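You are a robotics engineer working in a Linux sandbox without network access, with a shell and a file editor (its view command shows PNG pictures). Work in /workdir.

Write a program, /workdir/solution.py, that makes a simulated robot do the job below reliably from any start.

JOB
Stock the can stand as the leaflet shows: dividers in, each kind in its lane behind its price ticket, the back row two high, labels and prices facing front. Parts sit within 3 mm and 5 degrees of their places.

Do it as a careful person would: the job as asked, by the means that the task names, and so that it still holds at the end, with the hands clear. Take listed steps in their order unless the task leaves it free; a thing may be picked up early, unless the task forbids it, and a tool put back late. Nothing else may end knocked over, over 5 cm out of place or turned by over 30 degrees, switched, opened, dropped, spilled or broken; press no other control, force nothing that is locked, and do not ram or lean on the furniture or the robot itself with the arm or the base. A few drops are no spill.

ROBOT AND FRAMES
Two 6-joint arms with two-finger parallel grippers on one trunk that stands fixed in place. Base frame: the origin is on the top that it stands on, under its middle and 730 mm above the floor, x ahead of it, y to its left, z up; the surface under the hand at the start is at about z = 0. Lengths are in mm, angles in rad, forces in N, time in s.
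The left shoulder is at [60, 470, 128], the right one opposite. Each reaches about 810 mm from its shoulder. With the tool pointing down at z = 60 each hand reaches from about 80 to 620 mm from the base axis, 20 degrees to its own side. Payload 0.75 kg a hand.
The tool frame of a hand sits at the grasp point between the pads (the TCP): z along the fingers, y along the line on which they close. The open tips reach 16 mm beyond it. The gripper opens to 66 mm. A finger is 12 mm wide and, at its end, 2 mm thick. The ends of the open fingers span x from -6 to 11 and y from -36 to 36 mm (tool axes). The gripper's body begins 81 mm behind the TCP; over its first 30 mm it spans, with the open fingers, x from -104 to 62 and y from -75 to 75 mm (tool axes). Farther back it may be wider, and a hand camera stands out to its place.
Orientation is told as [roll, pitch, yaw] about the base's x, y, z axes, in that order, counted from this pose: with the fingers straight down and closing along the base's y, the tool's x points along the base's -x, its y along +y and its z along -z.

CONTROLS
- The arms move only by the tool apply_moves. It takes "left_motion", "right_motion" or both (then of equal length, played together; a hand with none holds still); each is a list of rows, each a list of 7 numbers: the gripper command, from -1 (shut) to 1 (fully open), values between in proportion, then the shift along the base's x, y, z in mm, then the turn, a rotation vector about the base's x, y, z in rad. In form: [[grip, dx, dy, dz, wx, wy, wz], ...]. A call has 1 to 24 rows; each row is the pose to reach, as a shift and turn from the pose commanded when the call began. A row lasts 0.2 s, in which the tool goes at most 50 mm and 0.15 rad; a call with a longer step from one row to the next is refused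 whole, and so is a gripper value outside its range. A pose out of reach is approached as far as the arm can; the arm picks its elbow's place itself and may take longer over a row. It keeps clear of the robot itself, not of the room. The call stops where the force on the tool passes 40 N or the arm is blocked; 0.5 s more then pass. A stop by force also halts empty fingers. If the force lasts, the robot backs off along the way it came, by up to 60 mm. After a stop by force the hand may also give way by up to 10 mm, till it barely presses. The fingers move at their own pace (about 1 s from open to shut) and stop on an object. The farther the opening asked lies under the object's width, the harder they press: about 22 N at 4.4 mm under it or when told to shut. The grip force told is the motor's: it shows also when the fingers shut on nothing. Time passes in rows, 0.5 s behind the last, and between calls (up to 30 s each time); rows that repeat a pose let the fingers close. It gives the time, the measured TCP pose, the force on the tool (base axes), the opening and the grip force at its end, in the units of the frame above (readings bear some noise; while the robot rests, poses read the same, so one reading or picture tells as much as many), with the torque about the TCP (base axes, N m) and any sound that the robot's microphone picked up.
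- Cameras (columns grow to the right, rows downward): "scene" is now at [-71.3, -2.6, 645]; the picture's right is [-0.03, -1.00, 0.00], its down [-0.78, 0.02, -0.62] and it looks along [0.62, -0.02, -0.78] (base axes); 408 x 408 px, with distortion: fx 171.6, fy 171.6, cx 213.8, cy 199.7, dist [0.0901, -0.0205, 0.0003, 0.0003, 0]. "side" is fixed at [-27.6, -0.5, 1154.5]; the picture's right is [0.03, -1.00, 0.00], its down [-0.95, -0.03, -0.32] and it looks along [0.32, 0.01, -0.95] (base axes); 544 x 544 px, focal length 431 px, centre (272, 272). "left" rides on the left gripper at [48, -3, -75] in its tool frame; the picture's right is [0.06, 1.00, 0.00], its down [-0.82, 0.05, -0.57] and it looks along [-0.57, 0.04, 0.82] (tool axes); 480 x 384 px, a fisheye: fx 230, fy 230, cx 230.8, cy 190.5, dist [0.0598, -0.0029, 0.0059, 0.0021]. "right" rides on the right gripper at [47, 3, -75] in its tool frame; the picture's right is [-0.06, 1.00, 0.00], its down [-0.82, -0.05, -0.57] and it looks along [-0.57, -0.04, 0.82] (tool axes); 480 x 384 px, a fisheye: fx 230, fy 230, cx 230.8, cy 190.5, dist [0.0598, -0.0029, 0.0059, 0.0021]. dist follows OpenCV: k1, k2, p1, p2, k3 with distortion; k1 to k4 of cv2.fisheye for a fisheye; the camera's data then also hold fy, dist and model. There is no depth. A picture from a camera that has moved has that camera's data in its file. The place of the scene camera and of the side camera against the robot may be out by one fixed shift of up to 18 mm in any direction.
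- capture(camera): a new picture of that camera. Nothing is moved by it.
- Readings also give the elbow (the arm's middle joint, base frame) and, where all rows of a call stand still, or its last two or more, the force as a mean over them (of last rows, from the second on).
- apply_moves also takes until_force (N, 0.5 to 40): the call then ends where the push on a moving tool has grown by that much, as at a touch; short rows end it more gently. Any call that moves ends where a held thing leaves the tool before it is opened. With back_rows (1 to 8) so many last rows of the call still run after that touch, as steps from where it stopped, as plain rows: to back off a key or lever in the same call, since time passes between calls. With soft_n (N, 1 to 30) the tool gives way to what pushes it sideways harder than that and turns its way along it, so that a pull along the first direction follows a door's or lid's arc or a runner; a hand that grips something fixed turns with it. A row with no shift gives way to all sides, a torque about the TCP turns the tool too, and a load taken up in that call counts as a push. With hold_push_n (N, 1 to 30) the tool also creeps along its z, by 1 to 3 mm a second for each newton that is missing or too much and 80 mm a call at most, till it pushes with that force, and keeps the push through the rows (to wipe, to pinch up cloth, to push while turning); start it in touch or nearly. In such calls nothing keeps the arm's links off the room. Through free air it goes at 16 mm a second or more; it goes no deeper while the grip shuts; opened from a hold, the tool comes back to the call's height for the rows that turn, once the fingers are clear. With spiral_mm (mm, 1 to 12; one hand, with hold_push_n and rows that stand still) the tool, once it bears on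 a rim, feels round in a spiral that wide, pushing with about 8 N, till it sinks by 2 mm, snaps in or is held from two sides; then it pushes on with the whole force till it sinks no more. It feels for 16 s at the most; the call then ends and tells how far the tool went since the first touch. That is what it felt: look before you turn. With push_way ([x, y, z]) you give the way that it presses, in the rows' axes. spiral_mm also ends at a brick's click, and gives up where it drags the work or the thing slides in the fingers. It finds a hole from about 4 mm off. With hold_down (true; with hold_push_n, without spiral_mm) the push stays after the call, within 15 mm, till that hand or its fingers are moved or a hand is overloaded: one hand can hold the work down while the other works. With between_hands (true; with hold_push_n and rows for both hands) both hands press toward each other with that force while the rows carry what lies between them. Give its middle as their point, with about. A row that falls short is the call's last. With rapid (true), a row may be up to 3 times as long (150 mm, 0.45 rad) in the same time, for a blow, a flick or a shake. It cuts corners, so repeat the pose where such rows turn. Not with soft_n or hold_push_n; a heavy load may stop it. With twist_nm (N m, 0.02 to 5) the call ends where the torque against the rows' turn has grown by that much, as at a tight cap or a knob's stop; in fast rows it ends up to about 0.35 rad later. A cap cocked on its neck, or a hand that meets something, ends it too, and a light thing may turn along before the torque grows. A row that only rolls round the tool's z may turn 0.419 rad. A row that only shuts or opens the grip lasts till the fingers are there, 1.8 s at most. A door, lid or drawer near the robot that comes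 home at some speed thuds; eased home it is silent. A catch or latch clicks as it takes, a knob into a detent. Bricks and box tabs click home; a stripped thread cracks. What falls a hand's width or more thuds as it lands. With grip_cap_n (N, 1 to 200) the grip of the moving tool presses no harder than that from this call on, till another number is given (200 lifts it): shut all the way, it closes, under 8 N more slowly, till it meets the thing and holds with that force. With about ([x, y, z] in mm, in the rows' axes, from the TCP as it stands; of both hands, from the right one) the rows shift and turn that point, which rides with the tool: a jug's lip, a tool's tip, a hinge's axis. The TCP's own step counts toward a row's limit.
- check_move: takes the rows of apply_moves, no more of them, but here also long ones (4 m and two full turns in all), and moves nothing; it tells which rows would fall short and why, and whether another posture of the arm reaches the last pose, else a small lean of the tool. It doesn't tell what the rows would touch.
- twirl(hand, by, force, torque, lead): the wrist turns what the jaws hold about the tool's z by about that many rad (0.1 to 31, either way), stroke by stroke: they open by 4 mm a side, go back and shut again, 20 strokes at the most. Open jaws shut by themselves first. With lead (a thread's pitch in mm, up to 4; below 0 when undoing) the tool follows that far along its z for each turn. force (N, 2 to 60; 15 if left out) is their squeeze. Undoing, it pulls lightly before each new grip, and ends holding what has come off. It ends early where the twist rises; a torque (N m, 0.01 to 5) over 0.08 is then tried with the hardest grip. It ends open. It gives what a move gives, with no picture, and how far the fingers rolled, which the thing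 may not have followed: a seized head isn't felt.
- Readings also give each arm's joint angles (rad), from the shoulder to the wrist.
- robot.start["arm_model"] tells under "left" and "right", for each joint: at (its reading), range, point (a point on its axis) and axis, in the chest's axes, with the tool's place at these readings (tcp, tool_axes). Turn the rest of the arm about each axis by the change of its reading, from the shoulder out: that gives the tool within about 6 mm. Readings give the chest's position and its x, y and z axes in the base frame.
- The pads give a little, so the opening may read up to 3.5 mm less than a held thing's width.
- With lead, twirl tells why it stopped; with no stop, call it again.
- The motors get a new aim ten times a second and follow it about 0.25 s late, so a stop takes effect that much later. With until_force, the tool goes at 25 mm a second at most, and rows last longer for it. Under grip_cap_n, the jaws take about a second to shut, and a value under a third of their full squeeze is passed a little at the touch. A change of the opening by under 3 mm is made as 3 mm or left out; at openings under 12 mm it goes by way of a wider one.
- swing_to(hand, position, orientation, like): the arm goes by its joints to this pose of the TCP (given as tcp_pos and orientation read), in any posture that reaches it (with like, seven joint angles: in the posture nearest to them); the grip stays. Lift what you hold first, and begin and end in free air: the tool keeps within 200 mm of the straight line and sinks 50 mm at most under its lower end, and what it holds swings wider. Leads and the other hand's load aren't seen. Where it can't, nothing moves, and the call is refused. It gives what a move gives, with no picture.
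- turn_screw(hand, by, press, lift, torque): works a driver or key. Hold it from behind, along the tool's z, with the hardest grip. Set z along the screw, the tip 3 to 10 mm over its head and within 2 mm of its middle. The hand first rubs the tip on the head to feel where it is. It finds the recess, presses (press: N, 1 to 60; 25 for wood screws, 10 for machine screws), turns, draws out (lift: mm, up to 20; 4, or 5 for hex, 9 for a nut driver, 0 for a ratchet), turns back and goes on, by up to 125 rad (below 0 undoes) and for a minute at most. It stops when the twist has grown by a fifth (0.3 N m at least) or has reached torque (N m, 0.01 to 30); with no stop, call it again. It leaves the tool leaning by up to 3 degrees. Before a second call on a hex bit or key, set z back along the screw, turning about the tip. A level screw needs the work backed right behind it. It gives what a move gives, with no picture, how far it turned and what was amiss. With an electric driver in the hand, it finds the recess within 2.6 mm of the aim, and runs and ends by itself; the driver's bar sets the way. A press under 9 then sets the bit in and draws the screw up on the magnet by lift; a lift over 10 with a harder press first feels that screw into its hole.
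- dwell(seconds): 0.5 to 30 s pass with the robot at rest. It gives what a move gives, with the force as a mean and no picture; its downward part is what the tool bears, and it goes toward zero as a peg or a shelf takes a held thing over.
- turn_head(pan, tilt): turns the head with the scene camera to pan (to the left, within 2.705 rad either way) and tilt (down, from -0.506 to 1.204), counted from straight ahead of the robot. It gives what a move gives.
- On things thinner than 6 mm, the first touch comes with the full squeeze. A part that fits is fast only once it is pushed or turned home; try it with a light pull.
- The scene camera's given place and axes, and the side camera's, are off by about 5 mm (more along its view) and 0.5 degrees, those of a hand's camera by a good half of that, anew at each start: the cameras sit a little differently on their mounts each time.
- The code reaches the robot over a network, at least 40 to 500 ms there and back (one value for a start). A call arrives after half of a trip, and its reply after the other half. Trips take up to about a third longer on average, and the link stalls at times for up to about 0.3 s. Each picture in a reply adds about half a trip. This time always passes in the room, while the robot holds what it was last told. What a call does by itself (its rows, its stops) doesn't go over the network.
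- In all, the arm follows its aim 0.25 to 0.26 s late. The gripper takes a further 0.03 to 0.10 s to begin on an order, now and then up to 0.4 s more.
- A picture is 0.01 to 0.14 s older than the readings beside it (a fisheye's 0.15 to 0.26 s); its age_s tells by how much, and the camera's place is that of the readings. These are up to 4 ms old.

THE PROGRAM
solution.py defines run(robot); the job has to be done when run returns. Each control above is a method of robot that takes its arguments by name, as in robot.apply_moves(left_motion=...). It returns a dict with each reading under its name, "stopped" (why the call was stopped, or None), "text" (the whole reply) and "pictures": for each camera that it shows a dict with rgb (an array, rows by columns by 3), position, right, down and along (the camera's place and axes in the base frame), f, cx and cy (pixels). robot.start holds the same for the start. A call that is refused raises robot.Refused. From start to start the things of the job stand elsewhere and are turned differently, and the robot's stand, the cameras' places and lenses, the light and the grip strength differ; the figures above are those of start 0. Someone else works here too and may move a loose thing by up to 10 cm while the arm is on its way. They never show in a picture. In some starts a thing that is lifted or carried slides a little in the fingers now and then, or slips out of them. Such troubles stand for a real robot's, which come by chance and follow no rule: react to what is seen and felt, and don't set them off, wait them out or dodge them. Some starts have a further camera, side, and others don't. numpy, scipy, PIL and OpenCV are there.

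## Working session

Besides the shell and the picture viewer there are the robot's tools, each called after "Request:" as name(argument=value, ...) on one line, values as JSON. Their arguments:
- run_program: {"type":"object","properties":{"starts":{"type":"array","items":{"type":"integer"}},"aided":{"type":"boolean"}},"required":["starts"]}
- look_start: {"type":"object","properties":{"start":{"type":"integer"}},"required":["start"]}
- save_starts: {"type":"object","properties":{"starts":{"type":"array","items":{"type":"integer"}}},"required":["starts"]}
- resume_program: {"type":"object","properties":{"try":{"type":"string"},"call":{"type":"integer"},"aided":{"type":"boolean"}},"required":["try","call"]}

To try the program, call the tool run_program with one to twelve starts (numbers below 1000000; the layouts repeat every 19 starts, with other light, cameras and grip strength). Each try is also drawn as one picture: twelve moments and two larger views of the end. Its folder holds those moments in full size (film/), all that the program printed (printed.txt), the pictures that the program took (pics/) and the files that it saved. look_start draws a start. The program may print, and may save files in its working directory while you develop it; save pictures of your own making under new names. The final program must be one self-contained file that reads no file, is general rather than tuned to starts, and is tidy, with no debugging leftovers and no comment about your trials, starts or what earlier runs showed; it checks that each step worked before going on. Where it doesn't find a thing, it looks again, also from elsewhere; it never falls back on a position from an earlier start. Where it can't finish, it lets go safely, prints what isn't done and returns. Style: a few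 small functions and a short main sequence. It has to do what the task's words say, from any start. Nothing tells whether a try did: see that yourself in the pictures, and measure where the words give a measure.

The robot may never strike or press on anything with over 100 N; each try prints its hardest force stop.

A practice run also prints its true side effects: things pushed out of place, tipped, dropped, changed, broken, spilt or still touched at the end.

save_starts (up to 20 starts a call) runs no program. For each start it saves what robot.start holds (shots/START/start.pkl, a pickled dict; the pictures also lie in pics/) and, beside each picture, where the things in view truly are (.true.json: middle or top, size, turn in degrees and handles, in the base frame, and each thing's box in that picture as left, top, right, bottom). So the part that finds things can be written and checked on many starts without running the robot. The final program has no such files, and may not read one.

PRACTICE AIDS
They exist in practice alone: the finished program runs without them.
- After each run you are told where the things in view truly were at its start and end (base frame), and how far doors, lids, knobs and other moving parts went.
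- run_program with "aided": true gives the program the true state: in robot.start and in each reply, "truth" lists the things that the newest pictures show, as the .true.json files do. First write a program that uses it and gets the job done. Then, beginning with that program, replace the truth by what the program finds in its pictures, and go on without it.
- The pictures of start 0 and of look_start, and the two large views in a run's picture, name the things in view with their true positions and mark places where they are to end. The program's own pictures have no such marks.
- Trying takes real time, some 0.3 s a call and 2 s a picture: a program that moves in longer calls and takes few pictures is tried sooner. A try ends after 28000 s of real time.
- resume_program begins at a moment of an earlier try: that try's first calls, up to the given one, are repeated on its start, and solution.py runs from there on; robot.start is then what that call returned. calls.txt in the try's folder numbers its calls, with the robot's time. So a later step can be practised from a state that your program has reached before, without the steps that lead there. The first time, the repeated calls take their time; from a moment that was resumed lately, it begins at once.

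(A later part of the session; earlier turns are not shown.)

```bash
cd /workdir && cat src/10_geometry.py src/20_shapes.py src/40_arm.py src/50_scene.py
```

```text
"""Stocks the can stand: dividers, price tickets, back row, front row, top row.

All places are given in the stand's frame: the origin is on the table under the middle of the
stand's front, x points to its back, y to the robot's left, z up. A part's frame has its origin
in the middle of its foot and lies parallel to the stand's when the part is in its place.
"""
import collections
import functools
import itertools

import cv2
import numpy as np
from scipy.linalg import block_diag
from scipy.spatial import ConvexHull
from scipy.spatial.transform import Rotation

DEG = np.pi / 180


# ---------------------------------------------------------------- poses

def pose(shift=(0, 0, 0), turn=(0, 0, 0)):
    """A 4 x 4 pose from a shift and a rotation vector."""
    T = np.eye(4)
    T[:3, :3] = cv2.Rodrigues(np.array(turn, float))[0]
    T[:3, 3] = shift
    return T


def flat(x, y, z=0.0, yaw=0.0):
    return pose((x, y, z), (0, 0, yaw))


def frame(origin, axes):
    """The pose with this origin and these (rounded) axes."""
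    u, _, v = np.linalg.svd(np.array(axes, float).T)
    T = pose(origin)
    T[:3, :3] = u @ v
    return T


def inv(T):
    back = np.eye(4)
    back[:3, :3] = T[:3, :3].T
    back[:3, 3] = -T[:3, :3].T @ T[:3, 3]
    return back


def carry(T, points):
    return np.asarray(points, float) @ T[:3, :3].T + T[:3, 3]


def six(T):
    """A pose as shift and rotation vector."""
    return np.concatenate([T[:3, 3], Rotation.from_matrix(T[:3, :3]).as_rotvec()])


def gap(A, B):
    """The shift and turn that lead from pose A to pose B, in the outer frame's axes."""
    return np.concatenate([B[:3, 3] - A[:3, 3], six(B @ inv(A))[3:]])


def moved(T, step):
    """Pose T shifted, and turned about its own origin, in the outer frame's axes."""
    step = np.concatenate([step, np.zeros(6 - len(step))])
    return pose(T[:3, 3] + step[:3], step[3:]) @ pose(-T[:3, 3]) @ T


def yaw_of(T):
    return np.arctan2(T[1, 0] - T[0, 1], T[0, 0] + T[1, 1])


def wrap(angle):
    return (angle + np.pi) % (2 * np.pi) - np.pi


def doubt(shift, turn, about=np.eye(4)):
    """Covariance of a pose from deviations (mm, degrees) along the axes of the frame 'about'."""
    R = about[:3, :3]
    lever = np.block([[R, np.cross(about[:3, 3], R.T).T], [np.zeros((3, 3)), R]])
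    sigma = np.concatenate([np.broadcast_to(shift, 3), np.broadcast_to(turn, 3) * DEG])
    return lever @ np.diag(sigma ** 2) @ lever.T


DOWN = np.diag([-1.0, 1.0, -1.0, 1.0])


def hand_pose(point, heading, tilt):
    """Fingertips at a point, pointing down and tilted toward the heading; they close across it."""
    return flat(*point, heading) @ pose(turn=(0, -tilt, 0)) @ DOWN


def heading_of(tips):
    return np.arctan2(tips[1, 1], tips[0, 1]) - np.pi / 2


def lean_of(T):
    """The angle between a pose's z axis and the vertical."""
    return np.arccos(min(1.0, abs(T[2, 2])))


def toppled(T):
    return T[2, 2] < 0.7


def apart(A, B):
    """The distance between two poses, seen from above."""
    return np.linalg.norm(A[:2, 3] - B[:2, 3])


def raised(T, height):
    return moved(T, (0, 0, height))


def between(A, B, pace):
    """Poses on the straight way from A to B, about 'pace' mm apart."""
    step = gap(A, B)
    count = int(max(np.linalg.norm(step[:3]) / pace, np.linalg.norm(step[3:]) / 0.12)) + 1
    return [moved(A, step * (i + 1) / count) for i in range(count)]

# ---------------------------------------------------------------- shapes of the things

PITCH, LIP_BACK, RAIL_FRONT, RAIL_BACK, WALL_FRONT, WALL_BACK = 68.2, 20.3, 82.4, 100.3, 162.6, 174.9
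LIP_TOP, FRONT_FLOOR, RAIL_TOP, BACK_FLOOR, WALL_TOP = 27.1, 17.4, 60.6, 52.9, 100.1
INNER, OUTER, TICKET_SLOT = 132.7, 142.0, 10.2
CAN_RADIUS, CAN_HEIGHT, CAN_FOOT, TICKET_HEIGHT = 26.5, 88.0, 4.0, 40.0
LABEL_RADIUS, LABEL_LOW, LABEL_HIGH = 26.1, 4.1, 83.6
TURNS = np.arange(-180, 180) * DEG
DIVIDER_SIDE = [(-70, 0), (70, 0), (70, 90), (24.5, 90), (-70, 40)]


class Shape:
    """Convex solids, and sample points on the edges that a camera sees of them."""

    def __init__(self, name=""):
        self.name, self.solids, self.lifted, self.plain, self.vivid = name, [], self, False, False
        self.samples, self.shell, self.core = np.zeros((0, 3, 3)), np.zeros((0, 3)), np.zeros((0, 3))

    def solid(self, corners, step=9.0):
        hull = ConvexHull(np.array(corners, float))
        self.solids.append(np.unique(hull.equations.round(6), axis=0))
        for i, j in {tuple(sorted(pair)) for face in hull.simplices for pair in itertools.combinations(face, 2)}:
            a, b = hull.points[[i, j]]
            self.shell = np.concatenate([self.shell, np.linspace(a, b, int(np.linalg.norm(b - a) / step) + 2)])
        self.shell = self.shell[np.unique((self.shell / 3).round(), axis=0, return_index=True)[1]]
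        self.middle = (self.shell.min(0) + self.shell.max(0)) / 2
        self.radius = np.linalg.norm(self.shell - self.middle, axis=1).max()

    def prism(self, side, y0, y1):
        self.solid([(x, y, z) for x, z in side for y in (y0, y1)])

    def box(self, x0, x1, y0, y1, top):
        self.prism([(x0, 0), (x1, 0), (x1, top), (x0, top)], y0, y1)

    def line(self, *corners, dark=(0, 0, 0), step=4.0, weight=1):
        """Adds edges; 'dark' points to their darker side where that is known."""
        for a, b in itertools.pairwise(np.array(corners, float)):
            length = np.linalg.norm(b - a)
            shares = np.linspace(0, 1, max(1, int(length / step)) + 2)[1:-1]
            rows = [(a + share * (b - a), (b - a) / length * step * weight, dark) for share in shares]
            self.samples = np.concatenate([self.samples, rows])

    def edges(self, eye):
        """The samples (point, step along the edge, darker side) in view; a plain shape shows only its outline."""
        points = self.samples[:, 0]
        return self.samples[~self.hides(eye, points + self.plain * (points - eye), -0.1 if self.plain else -0.3)]

    def skin(self, eye):
        """Points at which the shape shows its colour."""
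        return self.core

    def distance(self, points):
        """About how far the points lie outside the shape; negative within it."""
        return np.min([(planes[:, :3] @ points.T + planes[:, 3:]).max(0) for planes in self.solids], 0)

    def hides(self, eye, points, grow):
        """Which points lie behind or within the shape, grown by some mm, as seen from the eye."""
        hit, rays, to_middle = np.zeros(len(points), bool), points - eye, self.middle - eye
        share = np.clip(rays @ to_middle / (rays ** 2).sum(1), 0, 1)
        near = ((share[:, None] * rays - to_middle) ** 2).sum(1) < (self.radius + 3) ** 2
        for planes in self.solids if near.any() else []:
            rate = planes[:, :3] @ rays[near].T
            rate[np.abs(rate) < 1e-9] = 1e-9
            reach = (grow - planes[:, 3] - planes[:, :3] @ eye)[:, None] / rate
            enter = np.where(rate < 0, reach, 0).max(0, initial=0)
            hit[near] |= enter < np.where(rate > 0, reach, 1).min(0, initial=1)
        return hit


class CanShape(Shape):
    """A can: its outline depends on where it is seen from, and its label's ends are told by their vivid side."""

    def __init__(self):
        super().__init__("can")
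        self.solid(np.concatenate([self.ring(TURNS[::24], z, CAN_RADIUS)[:, 0] for z in (0, CAN_HEIGHT)]), 30.0)
        self.heart, self.girth, self.vivid = (0, 0, 55), 27.0, True

    @staticmethod
    def ring(angles, z, radius=LABEL_RADIUS, label=0):
        c, s, z, o = np.broadcast_arrays(np.cos(angles), np.sin(angles), z, 0.0)
        return np.array([radius * c, radius * s, z, -2 * s, 2 * c, o, o, o, o + label]).T.reshape(-1, 3, 3)

    def skin(self, eye):
        half = np.arccos(min(1.0, 1.5 * CAN_RADIUS / np.hypot(eye[0], eye[1])))
        turns = np.arctan2(eye[1], eye[0]) + np.arange(-half, half, 0.15)
        return np.concatenate([self.ring(turns, z)[:, 0] for z in (40, 59, 63, 79)])

    def edges(self, eye):
        facing = np.arctan2(eye[1], eye[0])
        half = np.arccos(min(1.0, CAN_RADIUS / np.hypot(eye[0], eye[1])))
        turns = np.linspace(-np.pi, np.pi, 80, endpoint=False)
        front = np.abs(turns) < half - 0.15
        parts = [self.ring(facing + turns[front], z, label=side) for z, side in ((LABEL_LOW, 1), (LABEL_HIGH, -1))]
        rim = np.abs(turns) > half if eye[2] > CAN_HEIGHT else front
        parts.append(self.ring(facing + turns[rim], CAN_HEIGHT - 0.5, CAN_RADIUS))
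        parts.append(self.ring(facing + turns[(np.abs(turns) > half) & (eye[2] < 0)], 0.5, CAN_RADIUS - 1))
        for side in (-half, half) if half > 0.3 else ():
            parts.append(self.ring(facing + side, np.arange(7, 80, 3.0)))
            parts[-1][:, 1] = (0, 0, 3)
        return np.concatenate(parts)


def stand_shape():
    shape = Shape()
    shape.box(0, LIP_BACK, -INNER, INNER, LIP_TOP)
    shape.box(WALL_FRONT, WALL_BACK, -INNER, INNER, WALL_TOP)
    for x, z in (0, 0), (0, LIP_TOP), (LIP_BACK, LIP_TOP), (WALL_FRONT, WALL_TOP), (WALL_BACK, WALL_TOP):
        shape.line((x, -INNER, z), (x, INNER, z))
    front = [(LIP_BACK, FRONT_FLOOR), (RAIL_FRONT, FRONT_FLOOR), (RAIL_FRONT, RAIL_TOP), (RAIL_BACK, RAIL_TOP)]
    back = [(RAIL_BACK, BACK_FLOOR), (WALL_FRONT, BACK_FLOOR)]
    for lane in range(4):
        middle = (1.5 - lane) * PITCH
        right, left = middle - PITCH / 2 + 3.35, middle + PITCH / 2 - 3.35
        for (x0, top), (x1, _) in front[:2], front[2:], back:
            shape.box(x0, x1, right, left, top)
        for x, z in front[1:] + back[1:]:
            shape.line((x, right, z), (x, left, z))
        for y, slot in (right, -int(lane < 3)), (left, int(lane > 0)):
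            for steps in front, back:
                shape.line(*[(x, y, z) for x, z in steps], dark=(0, slot, 0))
        for side in -1, 1:
            x, y = TICKET_SLOT + 1.8 * side, middle + 25.9 * side
            shape.line((x, middle - 25.9, LIP_TOP), (x, middle + 25.9, LIP_TOP), dark=(-side, 0, 0))
            shape.line((TICKET_SLOT - 2, y, LIP_TOP), (TICKET_SLOT + 2, y, LIP_TOP), dark=(0, -side, 0))
    wall = [(0.3, 0), (WALL_BACK, 0), (WALL_BACK, WALL_TOP), (129.5, WALL_TOP), (0.3, 45.6)]
    inside = [(WALL_FRONT, BACK_FLOOR), (WALL_FRONT, WALL_TOP)] + wall[3:] + [(0.3, LIP_TOP)]
    for side in -1, 1:
        shape.prism(wall, side * INNER, side * OUTER)
        shape.line(*[(x, side * OUTER, z) for x, z in wall + wall[:1]])
        shape.line(*[(x, side * INNER, z) for x, z in inside])
    return shape


def divider_shape():
    shape = Shape("divider")
    shape.prism(DIVIDER_SIDE, -3, 3)
    shape.core = np.array([(x, 0, z) for x in range(-60, 61, 12) for z in range(30, min(86, 71 + x // 2), 10)], float)
    shape.heart, shape.girth = (0, 0, 60), 4.0
    for y in -3, 3:
        shape.line(*[(x, y, z) for x, z in [(45, 0)] + DIVIDER_SIDE[1:] + [(-70, 0), (-45, 0)]], step=2.5)
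    for x, z in DIVIDER_SIDE[0], DIVIDER_SIDE[2]:
        shape.line((x, -2, z), (x, 2, z), step=1.0, weight=4)
    return shape


def ticket_shape(hidden=13):
    """A ticket whose foot is hidden in a slot; 'lifted' is the same without that."""
    shape = Shape("ticket")
    shape.box(-1.5, 1.5, -25, 25, TICKET_HEIGHT)
    shape.core = np.array([(0, y, z) for y in range(-22, 23, 4) for z in range(18, 39, 5)], float)
    shape.heart, shape.girth = (0, 0, 30), 6.0
    for x in -1.5, 1.5:
        shape.line((x, -25, hidden), (x, -25, TICKET_HEIGHT), (x, 25, TICKET_HEIGHT), (x, 25, hidden), step=2.0)
    for y, z in itertools.product((-25, 25), [TICKET_HEIGHT] if hidden else [0, TICKET_HEIGHT]):
        shape.line((-1, y, z), (1, y, z), step=0.6, weight=5 if hidden else 12)
    if hidden:
        shape.lifted, shape.plain = ticket_shape(0), True
    return shape


@functools.cache
def finger_shape(opening):
    """Both fingers in the fingertips' frame: z along them, y as they close, x toward the camera."""
    shape = Shape()
    wedge = [(x, y, 0) for x in (-4.8, 4.8) for y in (0, 2.3)]
    wedge += [(x, y, z) for x, z, outer in ((15.5, -53, 25), (9, -69, 30), (-30, -69, 30)) for y in (6.7, outer)]
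    root = [(15, -53), (23, -59), (25, -67), (21, -77), (17, -100), (-31, -100), (-31, -69)]
    for side in -1, 1:
        put = np.diag([1.0, side, 1.0, 1.0]) @ pose((0, opening / 2, 0))
        shape.solid(carry(put, wedge))
        shape.solid(carry(put, [(x, y, z) for x, z in root for y in (6.5, 33)]))
        shape.line(*carry(put, [(-30, 6.9, -68.7), (-4.8, -0.1, 0), (4.8, -0.1, 0)]), step=1.5)
        shape.line(*carry(put, [(4.8, 2.3, 0), (12.9, 19.25, -39.75)]), step=1.5)
    shape.edges = lambda eye: shape.samples
    return shape


def body_shape():
    """The gripper's body and its camera, in the fingertips' frame."""
    shape = Shape()
    for xs, ys, zs in ((-107, 59), (-75, 75), (-96, -130)), ((30, 60), (-24, 24), (-83, -130)):
        shape.solid(list(itertools.product(xs, ys, zs)), 25.0)
    return shape


def hand_points(opening):
    return np.concatenate([finger_shape(opening).shell, BODY.shell])


def bounds_shape():
    """Room that the hands keep out of: the leaflets behind the work and the neighbouring job on its left."""
    shape = Shape()
    for foot, y0, y1 in (198, -200, 200), (222, 270, 800):
        shape.solid([(foot + x, y, z) for x, z in ((0, 0), (210, 420), (210, 0)) for y in (y0, y1)], 500.0)
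    shape.solid([(x, y, z) for x in (-80, 180) for y, z in ((540, 0), (540, 145), (620, 215), (800, 215), (800, 0))], 500.0)
    return shape


ON_ITS_SIDE = pose((-CAN_HEIGHT / 2, 0, CAN_RADIUS), (0, 90 * DEG, 0))
END_OVER_END = pose((0, 0, CAN_HEIGHT), (np.pi, 0, 0))
BODY, BOUNDS = body_shape(), bounds_shape()
STAND, DIVIDER, TICKET, CAN = stand_shape(), divider_shape(), ticket_shape(), CanShape()


# ---------------------------------------------------------------- the arms

JOINTS = [0, 1, 3, 4, 5, 6]
FINGERTIPS = pose((3.4, 0, 15))
OPEN, SHUT, WRIST, STRETCH = 66.0, 0.0, 200.0, 601.0


class Trouble(Exception):
    """A step did not work."""


class Upset(Trouble):
    """Things are no longer as the step needs them, so that trying it again is of no use."""


class Arm:
    """One arm. Its readings are corrected by offsets that the pictures of the stand teach."""

    def __init__(self, robot, name, state, own):
        self.robot, self.name, self.state, self.own = robot, name, state, own
        model = robot.start["arm_model"][name]
        chest = frame(robot.start["chest position"], robot.start["chest axes"])
        self.q = self.zero = np.array(model["at"])[JOINTS]
        self.limits = np.array(model["range"])[JOINTS].T
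        self.points = carry(chest, np.array(model["point"])[JOINTS])
        axes = np.array(model["axis"])[JOINTS] @ chest[:3, :3].T
        self.axes = axes / np.linalg.norm(axes, axis=1, keepdims=True)
        self.tool = chest @ frame(model["tcp"], model["tool_axes"])
        self.side = 1 if name == "left" else -1
        self.slack, self.bias = 0.1, np.eye(4)
        self.grip, self.held, self.hold, self.parked = OPEN, None, None, False
        self.mount = inv(self.read(robot.start) @ FINGERTIPS) @ View(robot.start["pictures"][name]).pose
        self.aim = self.q + self.trail(self.q)[0]

    def chain(self, q):
        """The TCP's pose in the base frame at these joint angles, and its Jacobian."""
        T, points, axes = np.eye(4), [], []
        for point, axis, turn in zip(self.points, self.axes, q - self.zero):
            points.append(carry(T, point))
            axes.append(T[:3, :3] @ axis)
            joint = pose(point, axis * turn)
            joint[:3, 3] -= joint[:3, :3] @ point
            T = T @ joint
        T = T @ self.tool
        return T, np.vstack([np.cross(axes, T[:3, 3] - points).T, np.transpose(axes)])

    def solve(self, T, q):
        """The joint angles near q that bring the TCP nearest to a pose in the base frame."""
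        scale = np.array([1, 1, 1, 200, 200, 200])
        for _ in range(30):
            now, jacobian = self.chain(q)
            miss, jacobian = gap(now, T) * scale, jacobian * scale[:, None]
            if np.abs(miss).max() < 0.02:
                break
            step = np.linalg.solve(jacobian.T @ jacobian + 25 * np.eye(6), jacobian.T @ miss)
            q = np.clip(q + step * min(1, 0.4 / np.abs(step).max()), *self.limits)
            q[2] = max(q[2], 0.22)
        return q

    def read(self, reply):
        turn = Rotation.from_euler("xyz", reply[self.name + "_orientation"]).as_rotvec()
        T = pose(reply[self.name + "_tcp_pos"], turn) @ DOWN
        self.q = self.solve(T, np.array(reply[self.name + "_joint angles"])[JOINTS])
        self.opening = round(reply[self.name + "_opening"], 1)
        return T

    def offsets(self, state):
        """The base's pose, the joints' offsets and the fingertips' pose on the TCP."""
        own = state[self.own]
        return flat(state[0], state[1], 0, state[2]), own[:6], FINGERTIPS @ pose(own[6:9], own[9:])

    def modelled(self, state):
        base, joints, tips = self.offsets(state)
        return base @ self.chain(self.q + joints)[0] @ tips

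    @property
    def tips(self):
        """The fingertips' true pose."""
        return self.modelled(self.state) @ self.bias

    @property
    def shoulder(self):
        return carry(self.offsets(self.state)[0], self.points[1])

    def wrist(self, tips):
        """The line from the shoulder to the wrist when the fingertips are at this pose."""
        return carry(tips, (0, 0, -WRIST - FINGERTIPS[2, 3])) - self.shoulder

    def joints_along(self, path):
        """The joint readings at which the fingertips are at each pose of a path, short of a straight elbow."""
        base, joints, tips = self.offsets(self.state)
        goals = [self.q]
        for T in path:
            wrist = self.wrist(T)
            T = moved(T, wrist * min(0.0, STRETCH / np.linalg.norm(wrist) - 1))
            goals.append(self.solve(inv(base) @ T @ inv(tips @ self.bias), goals[-1] + joints) - joints)
        return goals[1:]

    def trail(self, q):
        """How far each joint trails its aim because of the arm's weight, and because of friction."""
        _, upper, lower, twist, wrist, _ = -self.chain(q)[1][2] / 500
        load = bool(self.held and self.held.shape is CAN)
        shoulder = 13.4 * lower + 18.7 * wrist - (31.5 + 3.1 * load) * upper - 3
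        weight = 0, shoulder, -(8.6 + 4.3 * load) * lower - 4 * wrist, 12.3 * twist, 9.8 * wrist, 0
        friction = 2.7, max(6, 12 + (16.9 + 2.4 * load) * upper - 13.9 * lower), 7.7, 3.6, 4.5, 3.5
        return np.array([weight, friction]) / 1000

    def drive(self, goals, free=True):
        """Takes the joints through their goals; what they miss by corrects later moves, if the hand is 'free'."""
        q, lead, aims = self.q, self.aim - self.q - self.trail(self.q)[0], []
        for goal in goals:
            weight, friction = self.trail(goal)
            share = np.clip((np.abs(goal - q) - 0.0003) / (0.2 * friction), 0, 1)
            q, lead = goal, lead + share * (np.sign(goal - q) * friction - lead)
            aims.append(q + weight + lead)
        self.command(aims + aims[-1:] * 2 + [q + weight + lead * (0, 1, 0, 0, 0, 0)])
        if free:
            self.aim = self.aim + 0.6 * np.clip(self.q - q, -self.slack, self.slack)
            self.slack = max(0.008, 0.7 * self.slack)

    def command(self, aims, rest=1):
        """Plays joint aims as rows."""
        poses = [self.chain(self.aim)[0]]
        for aim in aims:
            poses += between(poses[-1], self.chain(aim)[0], 48.0)
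        poses += poses[-1:] * rest
        self.aim = aims[-1]
        for first in range(0, len(poses) - 1, 24):
            self.play([gap(poses[first], T) for T in poses[first + 1:first + 25]])

    def play(self, steps, **options):
        rows = [[self.grip / 33 - 1, *map(float, step)] for step in steps]
        reply = self.robot.apply_moves(**{self.name + "_motion": rows}, **options)
        self.read(reply)
        stopped = reply["stopped"] or ""
        if stopped:
            self.aim, self.slack = self.q + self.trail(self.q)[0], 0.1
        if self.held and (self.opening < 1.0 or "left the tool" in stopped):
            self.lose()
        if stopped:
            raise Trouble(f"the {self.name} arm was {stopped}")

    def lose(self):
        part, self.held = self.held, None
        part.missing = True
        raise Upset(f"the {part} is not in the {self.name} hand")

    def glide(self, *goals, pace=30.0, free=True):
        """Moves the fingertips through poses along straight lines, and slows down toward the last."""
        path = [self.tips]
        for goal in goals:
            path += between(path[-1], goal, pace)
        path.insert(-1, moved(path[-2], 0.7 * gap(path[-2], path[-1])))
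        self.drive(self.joints_along(path[1:]), free)

    def dip(self, depth, free=True):
        """Lowers the hand a little with the shoulder alone, so that it does not slide on what it meets."""
        self.drive([self.q + (0, -depth / self.chain(self.q)[1][2, 1], 0, 0, 0, 0)], free)

    def fine_step(self, point, shift, turn=0.0, depth=0.0):
        """The joint step that shifts and turns a frame of the hand with the wrist, and lowers it with the shoulder."""
        base, joints, _ = self.offsets(self.state)
        tcp, jacobian = self.chain(self.q + joints)
        flow, axes = jacobian[:3].T @ base[:3, :3].T, jacobian[3:].T @ base[:3, :3].T
        flow = flow + np.cross(axes, (self.tips @ point - base @ tcp)[:3, 3])
        level, shoulder = np.vstack([flow[:, :2].T, axes[:, 2]]), -depth / flow[1, 2]
        return np.array([0, shoulder, 0, *np.linalg.solve(level[:, 3:], [*shift, turn] - shoulder * level[:, 1])])

    def nudge(self, shift, turn, point):
        self.drive([self.q + self.fine_step(point, shift, turn)])

    def feel(self, shift, sway, depth):
        """Shifts and lowers the part in the hand, and meanwhile takes it slowly along a swaying path."""
        shares = np.minimum(1, np.arange(1, len(sway) + 1) / 9)
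        steps = [self.fine_step(self.hold, share * shift + aside, depth=share * depth) for share, aside in zip(shares, sway)]
        self.drive([self.q + step for step in steps], free=False)

    def settle(self, goal, within, point=np.eye(4), height=3.5):
        """Corrects until the frame 'point' of the hand is about that near (mm) to the goal, sideways and in height."""
        far = 0
        for _ in range(7):
            miss = gap(self.tips @ point, goal)
            far += np.linalg.norm(miss[:3]) > 7
            if far > 3:
                raise Trouble(f"the {self.name} hand does not get to where it is sent")
            if np.hypot(*miss[:2]) > 4.5 or abs(miss[2]) > 10 or np.hypot(*miss[3:5]) > 1.8 * DEG:
                self.glide(goal @ inv(point), pace=12.0)
            elif abs(miss[2]) > height:
                self.dip(-0.8 * miss[2])
            elif np.hypot(*miss[:2]) > within or abs(miss[5]) > within * DEG:
                self.nudge(0.85 * miss[:2], miss[5], point)
            else:
                return

    def set_grip(self, opening):
        if opening != self.grip:
            self.grip = opening
            self.command([self.aim], rest=2 + int(abs(opening - self.opening) / 13))

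# ---------------------------------------------------------------- what is known of the scene

class Scene:
    """The robot, its calibration against the stand, and the parts as last seen."""

    def __init__(self, robot):
        self.robot, self.parts, self.whites = robot, [], {}
        self.state = np.zeros(27)
        one_arm = [0.5 * DEG] * 3 + [3 * DEG, 2 * DEG, 3 * DEG] + [1.2] * 3 + [0.3 * DEG] * 3
        self.spread = np.diag(np.array([14, 14, 1.5 * DEG] + one_arm * 2) ** 2)
        self.left = Arm(robot, "left", self.state, slice(3, 15))
        self.right = Arm(robot, "right", self.state, slice(15, 27))
        self.arms = self.left, self.right

    def capture(self, camera):
        view = View(self.robot.capture(camera=camera)["pictures"][camera], self.whites.get(camera, 1.0))
        view.around = [(STAND, STAND, np.eye(4), 0.5)]
        view.around += [(part, part.shape, part.pose, 1.0) for part in self.resting()]
        for arm in self.arms:
            if arm.held and arm.name != camera:
                view.around += [(arm, finger_shape(arm.opening), arm.tips, 2.0), (arm, BODY, arm.tips, 0.0)]
                view.around.append((arm.held, arm.held.shape, arm.tips @ arm.hold, 2.0))
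        return view

    def other(self, arm):
        return self.right if arm is self.left else self.left

    def resting(self):
        return [part for part in self.parts if not part.missing and part not in (self.left.held, self.right.held)]

    def clearance(self, points, but=None):
        """How far these points stay from the table and from all that stands on it."""
        least = points[:, 2].min()
        things = [(STAND, np.eye(4)), (BOUNDS, np.eye(4))]
        for shape, T in things + [(part.shape, part.pose) for part in self.resting() if part is not but]:
            near = ((points - carry(T, shape.middle)) ** 2).sum(1) < (shape.radius + 20) ** 2
            if near.any():
                least = min(least, shape.distance(carry(inv(T), points[near])).min())
        return least

    def look(self, arm, draws=0):
        """A picture from a hand; what it shows of the stand corrects the arm's calibration."""
        view = self.capture(arm.name)
        view.pose = arm.modelled(self.state) @ arm.mount
        view.in_hand = [(arm, finger_shape(arm.opening), inv(arm.mount), 1.5)]
        if arm.held:
            view.in_hand.append((arm.held, arm.held.shape, inv(arm.mount) @ arm.hold, 2.0))
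        self.calibrate(arm, view, draws)
        arm.bias = inv(arm.modelled(self.state)) @ view.pose @ inv(arm.mount)
        return view

    def calibrate(self, arm, view, draws):
        """One step of a Kalman filter: the stand's pose in the picture against the expected one."""
        back, steps = inv(arm.modelled(self.state)), 0.01 * np.sqrt(np.diag(self.spread))
        slope = np.stack([-six(arm.modelled(self.state + step) @ back) / step.sum() for step in np.diag(steps)], 1)
        spread = slope @ self.spread @ slope.T + doubt(0.7, 0.2, view.pose)
        view.fit = fit = locate(view, STAND, np.eye(4), spread, STAND, draws)
        view.sure = fit.amount > 40 and fit.support > 0.42 and oddness(np.eye(4), fit.pose, spread) < 60
        if view.sure:
            gain = self.spread @ slope.T
            self.state += gain @ np.linalg.solve(spread, six(fit.pose))
            self.spread -= gain @ np.linalg.solve(spread + np.linalg.inv(fit.firmness + 1e-6 * np.eye(6)), gain.T)
            view.pose = inv(fit.pose) @ view.pose


def find_stand(scene):
    """Finds the stand in the head camera's picture, and so the robot's place in the stand's frame."""
    for pan, tilt in (0, 0.95), (0.3, 0.8), (-0.3, 0.8):
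        scene.robot.turn_head(pan=pan, tilt=tilt)
        view = scene.capture("scene")
        grid = np.array([(x, y, 0, 0, 0, 0) for x in range(-120, 121, 5) for y in range(-120, 121, 5)], float)
        starts = []
        for y, yaw in itertools.product((-120, 120), np.arange(-24, 25, 4) * DEG):
            scores = edge_scores(view, STAND, flat(320, y, 0, yaw), grid, STAND, 1.0)
            starts.append((scores.max(), flat(320, y, 0, yaw) @ pose(grid[scores.argmax(), :3])))
        starts = [T for _, T in sorted(starts, key=lambda start: -start[0])[:6]]
        fits = [locate(view, STAND, T, doubt(8, (0.6, 0.6, 4)), STAND) for T in starts]
        fit = max(fits, key=lambda fit: fit.support)
        if fit.support > 0.4:
            base = inv(flat(*fit.pose[:2, 3], 0, yaw_of(fit.pose)))
            scene.state[:3] = *base[:2, 3], yaw_of(base)
            scene.head = inv(fit.pose)
            return
    raise Trouble("the stand was not found")


def colour_cast(views):
    """The strengths of red, green and blue in which the pictures show the grey stand."""
    points = np.mgrid[25:160:12, -120:121:12, 45:46].reshape(3, -1).T
    shown = [sample(view.rgb, view.pixels(np.eye(4), points[view.shows(np.eye(4), points, STAND)])[None])[0] for view in views]
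    grey = np.median(np.concatenate(shown), 0)
    return grey / grey.mean()


def calibrate_arm(scene, arm):
    """Learns the camera's mount from the fingers, and its colour cast and the joints' offsets from the stand."""
    sure, side = [], arm.side
    for x, y, z, heading, tilt in (0, 130, 190, 35, 5), (10, 150, 170, 85, 10), (-10, 70, 160, 5, 20), (-40, 150, 230, 50, 0):
        travel(scene, arm, hand_pose((x, side * y, z), -side * heading * DEG, tilt * DEG))
        if not sure:
            view = scene.capture(arm.name)
            view.pose, view.around = arm.mount, []
            fit = locate(view, finger_shape(arm.opening), np.eye(4), doubt(3.5, 0.3, arm.mount), draws=1500)
            if fit.support < 0.6:
                continue
            arm.mount = inv(fit.pose) @ arm.mount
        view = scene.look(arm, draws=6000)
        sure += [view] * int(view.sure)
        if len(sure) == 3:
            scene.whites[arm.name] = colour_cast(sure)
            return
    raise Trouble(f"the {arm.name} hand's camera did not make out the stand")
```

```bash
cd /workdir && cat src/60_planning.py src/80_job.py
```

```text
# ---------------------------------------------------------------- planning

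class Handling:
    """How a kind of part is held, looked at and carried."""

    def __init__(self, grasps, width, opening, cruise, peek=None):
        self.grasps, self.width, self.opening, self.cruise, self.peek = grasps, width, opening, cruise, peek


def from_above(spot, headings, tilts):
    """Grasps of a standing part, each with its cost."""
    return [(hand_pose(spot, heading * DEG, tilt * DEG), tilt / 25 + max(0, abs(heading) - 60) / 60)
            for heading in headings for tilt in tilts]


def across_the_waist():
    """Grasps of a can on its side, each with its cost; the tilt counts from its top end."""
    return [(hand_pose(CAN.middle, roll * DEG, tilt * DEG) @ flat(0, 0, 7, flip), abs(roll) / 15)
            for roll in (-15, 0, 15) for tilt in (42, 50, 58, 75, 90, 110, 130) for flip in (0, np.pi)]


HANDLING = {
    DIVIDER: Handling(from_above((9, 0, 64), [0], (20, 30, 40, 50)), width=6, opening=18, cruise=70, peek=(60, 45, 55)),
    TICKET: Handling(from_above((0, 0, 20), (-90, 90), (0, 10, 20)), width=3, opening=20, cruise=65, peek=(15, 40, 45)),
    CAN: Handling(from_above((0, 0, 63), range(-165, 181, 15), (0, 10, 20, 28, 35)), 53, 62, 112, peek=(60, 0, 47)),
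}
FALLEN_CAN = Handling(across_the_waist(), width=53, opening=63, cruise=100)
RAIL_ENDS = (0, -75, -100), (0, 75, -100)


def handling_of(part):
    return FALLEN_CAN if toppled(part.pose) else HANDLING[part.shape]


def in_stand(T):
    return -5 < T[0, 3] < WALL_BACK and abs(T[1, 3]) < OUTER


def stacked(T):
    return T[2, 3] > BACK_FLOOR + CAN_HEIGHT / 2


def wrist_angles(wrist, tips):
    """How far the wrist bends and the hand rolls at a pose, given the line from the shoulder to the wrist."""
    out = np.hypot(*wrist[:2])
    slope = np.arctan2(wrist[2], out) - np.arccos(np.linalg.norm(wrist) / (STRETCH + 5))
    forearm = np.append(np.cos(slope) * wrist[:2] / out, np.sin(slope))
    x, y, z = forearm @ tips[:3, :3]
    return np.arccos(z), abs(np.arctan2(y, -x))


def strain(arm, tips):
    """How awkward a pose is for the arm; infinite where it cannot take it."""
    wrist = arm.wrist(tips)
    stretch, out = np.linalg.norm(wrist), np.hypot(*wrist[:2])
    roll = abs(wrap(heading_of(tips) - np.arctan2(wrist[1], wrist[0])))
    from_base = np.linalg.norm((carry(tips, RAIL_ENDS) - arm.shoulder)[:, :2], axis=1).min()
    if stretch > STRETCH - 2 or out < 105 or from_base < 85 or roll > 145 * DEG:
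        return np.inf
    bend, twist = wrist_angles(wrist, tips)
    if not 0.25 < bend < 2.1 or twist > 2.9 or np.hypot(*(arm.shoulder + wrist - arm.state[:3])[:2]) < 80:
        return np.inf
    cramp = max(0, 160 - out) / 30 + max(0, 125 - from_base) / 8
    cramp += max(0, lean_of(tips) / DEG - 50) / 4 + max(0, 0.45 - bend, bend - 1.95) * 10
    return (max(0, stretch - 530) / 35) ** 2 + (max(0, stretch - 570) / 8) ** 2 + cramp + roll ** 2 / 6


def grasp_costs(scene, arm, part, T):
    """The cost of each grasp of a part that rests at T; on a stack a tilted hand sees more of the lower can."""
    handling, costs = handling_of(part), []
    for grasp, _ in handling.grasps:
        tips = T @ grasp
        cost = max(strain(arm, tips), strain(arm, raised(tips, max(25, handling.cruise - T[2, 3]))))
        if cost < np.inf:
            room = scene.clearance(carry(tips, hand_points(handling.opening)), part)
            cost += np.inf if room < 1.5 else max(0, 10 - room) ** 2 / 12
        costs.append(cost + stacked(T) * max(0, 28 - lean_of(grasp) / DEG) / 10)
    return np.array(costs)


def vacant(scene, part, places, room):
    """The places whose middle is that far from the middles of all other parts."""
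    others = [other.pose @ pose(other.shape.middle) for other in scene.parts if other is not part]
    return [T for T in places
            if all(apart(P, T @ pose(part.shape.middle)) > room + 22 * (int(toppled(P)) + toppled(T)) for P in others)]


def table_places(scene, part, yaws, rest=np.eye(4)):
    """Free places for a can in front of the stand."""
    return vacant(scene, part, [flat(-75, y, 0, yaw * DEG) @ rest for y in (0, 80, -80) for yaw in yaws], 75)


def stopovers(scene, part):
    """Free places where a part can be put down for a new grip or for the other hand."""
    if toppled(part.pose):
        return table_places(scene, part, range(0, 360, 30), ON_ITS_SIDE)
    if part.shape is CAN:
        return table_places(scene, part, range(-90, 91, 30))
    return vacant(scene, part, [place for shape, _, place in layout() if shape is part.shape], 20)


def plan(scene, parts, goals):
    """The first leg of the easiest way to bring one of the parts to one of the goals: part, arm, grasp and target."""
    grasps, own = zip(*handling_of(parts[0]).grasps)
    taking = {(part, arm): own + grasp_costs(scene, arm, part, part.pose) for part in parts for arm in scene.arms}
    giving = [(grasp_costs(scene, arm, parts[0], goal), arm, goal) for arm in scene.arms for goal in goals]
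    legs = [(taking[part, arm] + costs, part, arm, goal) for part in parts for costs, arm, goal in giving]
    if not legs:
        raise Trouble(f"there is no room for the {parts[0]}")
    if min(leg[0].min() for leg in legs) > 7:
        for stop in stopovers(scene, parts[0]):
            there = {arm: grasp_costs(scene, arm, parts[0], stop) for arm in scene.arms}
            onward = 3 + min((own + there[arm] + costs).min() for costs, arm, _ in giving)
            legs += [(costs + there[arm] + onward, part, arm, stop) for (part, arm), costs in taking.items()]
    costs, part, arm, target = min(legs, key=lambda leg: leg[0].min())
    if costs.min() == np.inf:
        raise Trouble(f"no hand can bring a {part} to its place")
    return part, arm, grasps[costs.argmin()], target


def passable(scene, arm, corners, stretch):
    """Whether the hand and its load keep clear on a way, the more so the farther from its ends."""
    points = hand_points(OPEN if arm.grip == OPEN else arm.opening)
    if arm.held:
        points = np.concatenate([points, carry(arm.hold, arm.held.shape.shell)])
    for T in [T for A, B in itertools.pairwise(corners) for T in between(A, B, 15.0)]:
        out = min(apart(T, corners[0]), apart(T, corners[-1]))
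        low = carry(raised(T, -min(10, 0.3 * out)), points)
        if np.linalg.norm(arm.wrist(T)) > stretch or low[:, 2].min() < min(45, out):
            return False
        if scene.clearance(low) < min(12, 2 + 0.15 * out):
            return False
    return True


def unwound(arm, A, B):
    """The corners from A on to B: a wide turn of the hand goes the way round that the wrist allows."""
    steep = lean_of(A) > 38 * DEG
    if abs(heading_of(B) - heading_of(A)) < (45 if steep else 90) * DEG:
        return [B]
    middle = (A + B)[:3, 3] / 2
    ahead = np.arctan2(*(middle - arm.shoulder)[1::-1])
    heading = ahead + (wrap(heading_of(A) - ahead) + wrap(heading_of(B) - ahead)) / 2
    return [hand_pose(middle, heading, 0 if steep else lean_of(A)), B]


def ways(arm, start, goal):
    """Ways between two poses, the lowest first: straight across, or out and in by the stand's front."""
    for height in min(start[2, 3], goal[2, 3]) + np.arange(0, 260, 12):
        first, last = (raised(T, max(0, height - T[2, 3])) for T in (start, goal))
        yield [first] + unwound(arm, first, last)
        out, back = (moved(T, (in_stand(T) * min(0, 25 - T[0, 3]), 0, 0)) for T in (first, last))
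        if apart(first, out) + apart(last, back) > 40 and apart(first, last) > 100:
            yield [first, out] + unwound(arm, out, back) + [last]


def route(scene, arm, goal):
    """Moves the hand to a pose by the lowest way that is clear, and without stretching the arm if it can."""
    arm.parked, start = False, arm.tips
    needed = max(np.linalg.norm(arm.wrist(T)) for T in (start, goal))
    for stretch in max(needed + 3, STRETCH - 15), STRETCH + 8:
        for corners in ways(arm, start, goal):
            if passable(scene, arm, corners, stretch):
                corners = [T for T, before in zip(corners + [goal], [start] + corners) if not np.allclose(T, before)]
                return arm.glide(*corners or [goal])
    raise Trouble(f"the {arm.name} hand has no clear way")


def park(scene, arm):
    """Takes a hand up and back to its own side."""
    if not arm.parked:
        x, y, _ = arm.shoulder
        route(scene, arm, hand_pose((x + 190, y - arm.side * 110, 260), -arm.side * 20 * DEG, 0))
        arm.parked = True


def travel(scene, arm, goal):
    park(scene, scene.other(arm))
    route(scene, arm, goal)


# ---------------------------------------------------------------- the job

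def layout():
    """Shape, colour and place of each part, step by step as on the leaflet; inner lanes come before outer ones."""
    lanes = ("yellow", PITCH / 2), ("red", -PITCH / 2), ("green", -1.5 * PITCH), ("blue", 1.5 * PITCH)
    front, back = (LIP_BACK + RAIL_FRONT) / 2, (RAIL_BACK + WALL_FRONT) / 2
    places = [(DIVIDER, "white", flat((LIP_BACK + WALL_FRONT) / 2, y, 8)) for y in (-PITCH, 0, PITCH)]
    places += [(TICKET, colour, flat(TICKET_SLOT, y, 13.3)) for colour, y in sorted(lanes, key=lambda lane: -lane[1])]
    for x, z in (back, BACK_FLOOR), (front, FRONT_FLOOR), (back, BACK_FLOOR + CAN_HEIGHT - CAN_FOOT):
        places += [(CAN, colour, flat(x, y, z)) for colour, y in lanes]
    return places


def is_at(T, place, within):
    """Whether a part at T sits in a place; a can that is nested on another one is centred by that."""
    miss = gap(T, place)
    return apart(T, place) < within + 3 * stacked(place) and miss[2] > -within - 0.5 and np.linalg.norm(miss[3:]) < 1.6 * within * DEG


def occupants(scene, place):
    return [part for part in scene.resting() if np.linalg.norm((part.pose - place)[:3, 3]) < 20]


def open_places(scene):
    return [entry for entry in layout() if not any(part.placed for part in occupants(scene, entry[2]))]


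def fill(scene, shape, colour, place):
    """Brings a part to its place, by way of a stopover where that is needed, and sees that it sits there."""
    parts = [part for part in occupants(scene, place) or scene.resting()
             if (part.shape, part.colour, part.placed) == (shape, colour, False)]
    if not parts:
        raise Trouble(f"no {colour} {shape.name} was found")
    for _ in range(6):
        part, arm, grasp, target = plan(scene, parts, [place])
        known = part.pose
        inspect(scene, arm, part, grasp)
        if not is_at(part.pose, place, 2.0) and abs(wrap(yaw_of(part.pose) - yaw_of(known))) < 8 * DEG:
            take(scene, arm, part, grasp)
            put(scene, arm, target)
            inspect(scene, arm, part, grasp)
            parts = [part]
        part.placed = is_at(part.pose, place, 2.0)
        if part.placed:
            return
    raise Trouble(f"the {part} is not in its place")


def review(scene):
    """Looks at the full stand from its front; a front or top can that seems out of place has to be seen to again."""
    views = []
    for arm, y in itertools.product(scene.arms, (130, 40)):
        arm.set_grip(OPEN)
        travel(scene, arm, hand_pose((-60, arm.side * y, 200), -arm.side * 25 * DEG, 25 * DEG))
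        views.append(scene.look(arm))
    for _, colour, place in layout()[-8:]:
        for part in occupants(scene, place):
            score, T = judge(views, CAN, colour, part.pose, part)
            part.placed = score > 0.35 and is_at(T @ flat(0, 0, 0, label_turn(views, part, T)), place, 2.8)


def withdraw(scene):
    """Frees both hands after a mishap, standing what they still hold on the table, and takes them up."""
    for arm in scene.arms:
        if arm.held:
            lift_clear(scene, arm)
            spots = [flat(-100, arm.side * y, 0, yaw_of(arm.tips @ arm.hold)) for y in (80, 0, 160, -80)]
            put(scene, arm, arm.held.pose if toppled(arm.held.pose) else (vacant(scene, arm.held, spots, 85) or spots)[0])
        elif not arm.parked:
            arm.set_grip(max(arm.grip, min(OPEN, arm.opening + 10)))
            arm.glide(raised(arm.tips, np.clip(170 - arm.tips[2, 3], 10, 70)), pace=12.0)


def stock(scene):
    """Fills the places in their order; after each mishap it looks over the table anew, from another height."""
    mishaps, known = collections.Counter(), bool(scene.parts)
    while places := open_places(scene):
        fallen = [part for part in scene.resting() if toppled(part.pose)]
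        try:
            if not known:
                withdraw(scene)
                survey(scene, (200, 170, 220, 150)[mishaps[len(places)] % 4])
            elif fallen:
                stand_up(scene, fallen[0])
            else:
                fill(scene, *places[0])
            known = not (known and fallen)
        except Trouble as trouble:
            mishaps[len(places)] += 1
            if mishaps[len(places)] > 5:
                raise
            print(trouble)
            known = False


def finish(scene):
    """Takes both hands clear of the work and tells what is not done."""
    try:
        if open_places(scene):
            withdraw(scene)
        for arm in scene.arms:
            park(scene, arm)
    except Trouble as trouble:
        print(trouble)
    for shape, colour, place in open_places(scene):
        print(f"Not done: the {colour} {shape.name} at {place[:3, 3].round()} mm in the stand")


def run(robot):
    scene = Scene(robot)
    try:
        find_stand(scene)
        for arm in scene.arms:
            calibrate_arm(scene, arm)
        stock(scene)
        review(scene)
        stock(scene)
    except (Trouble, robot.Refused) as trouble:
        print(trouble)
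    finish(scene)
```

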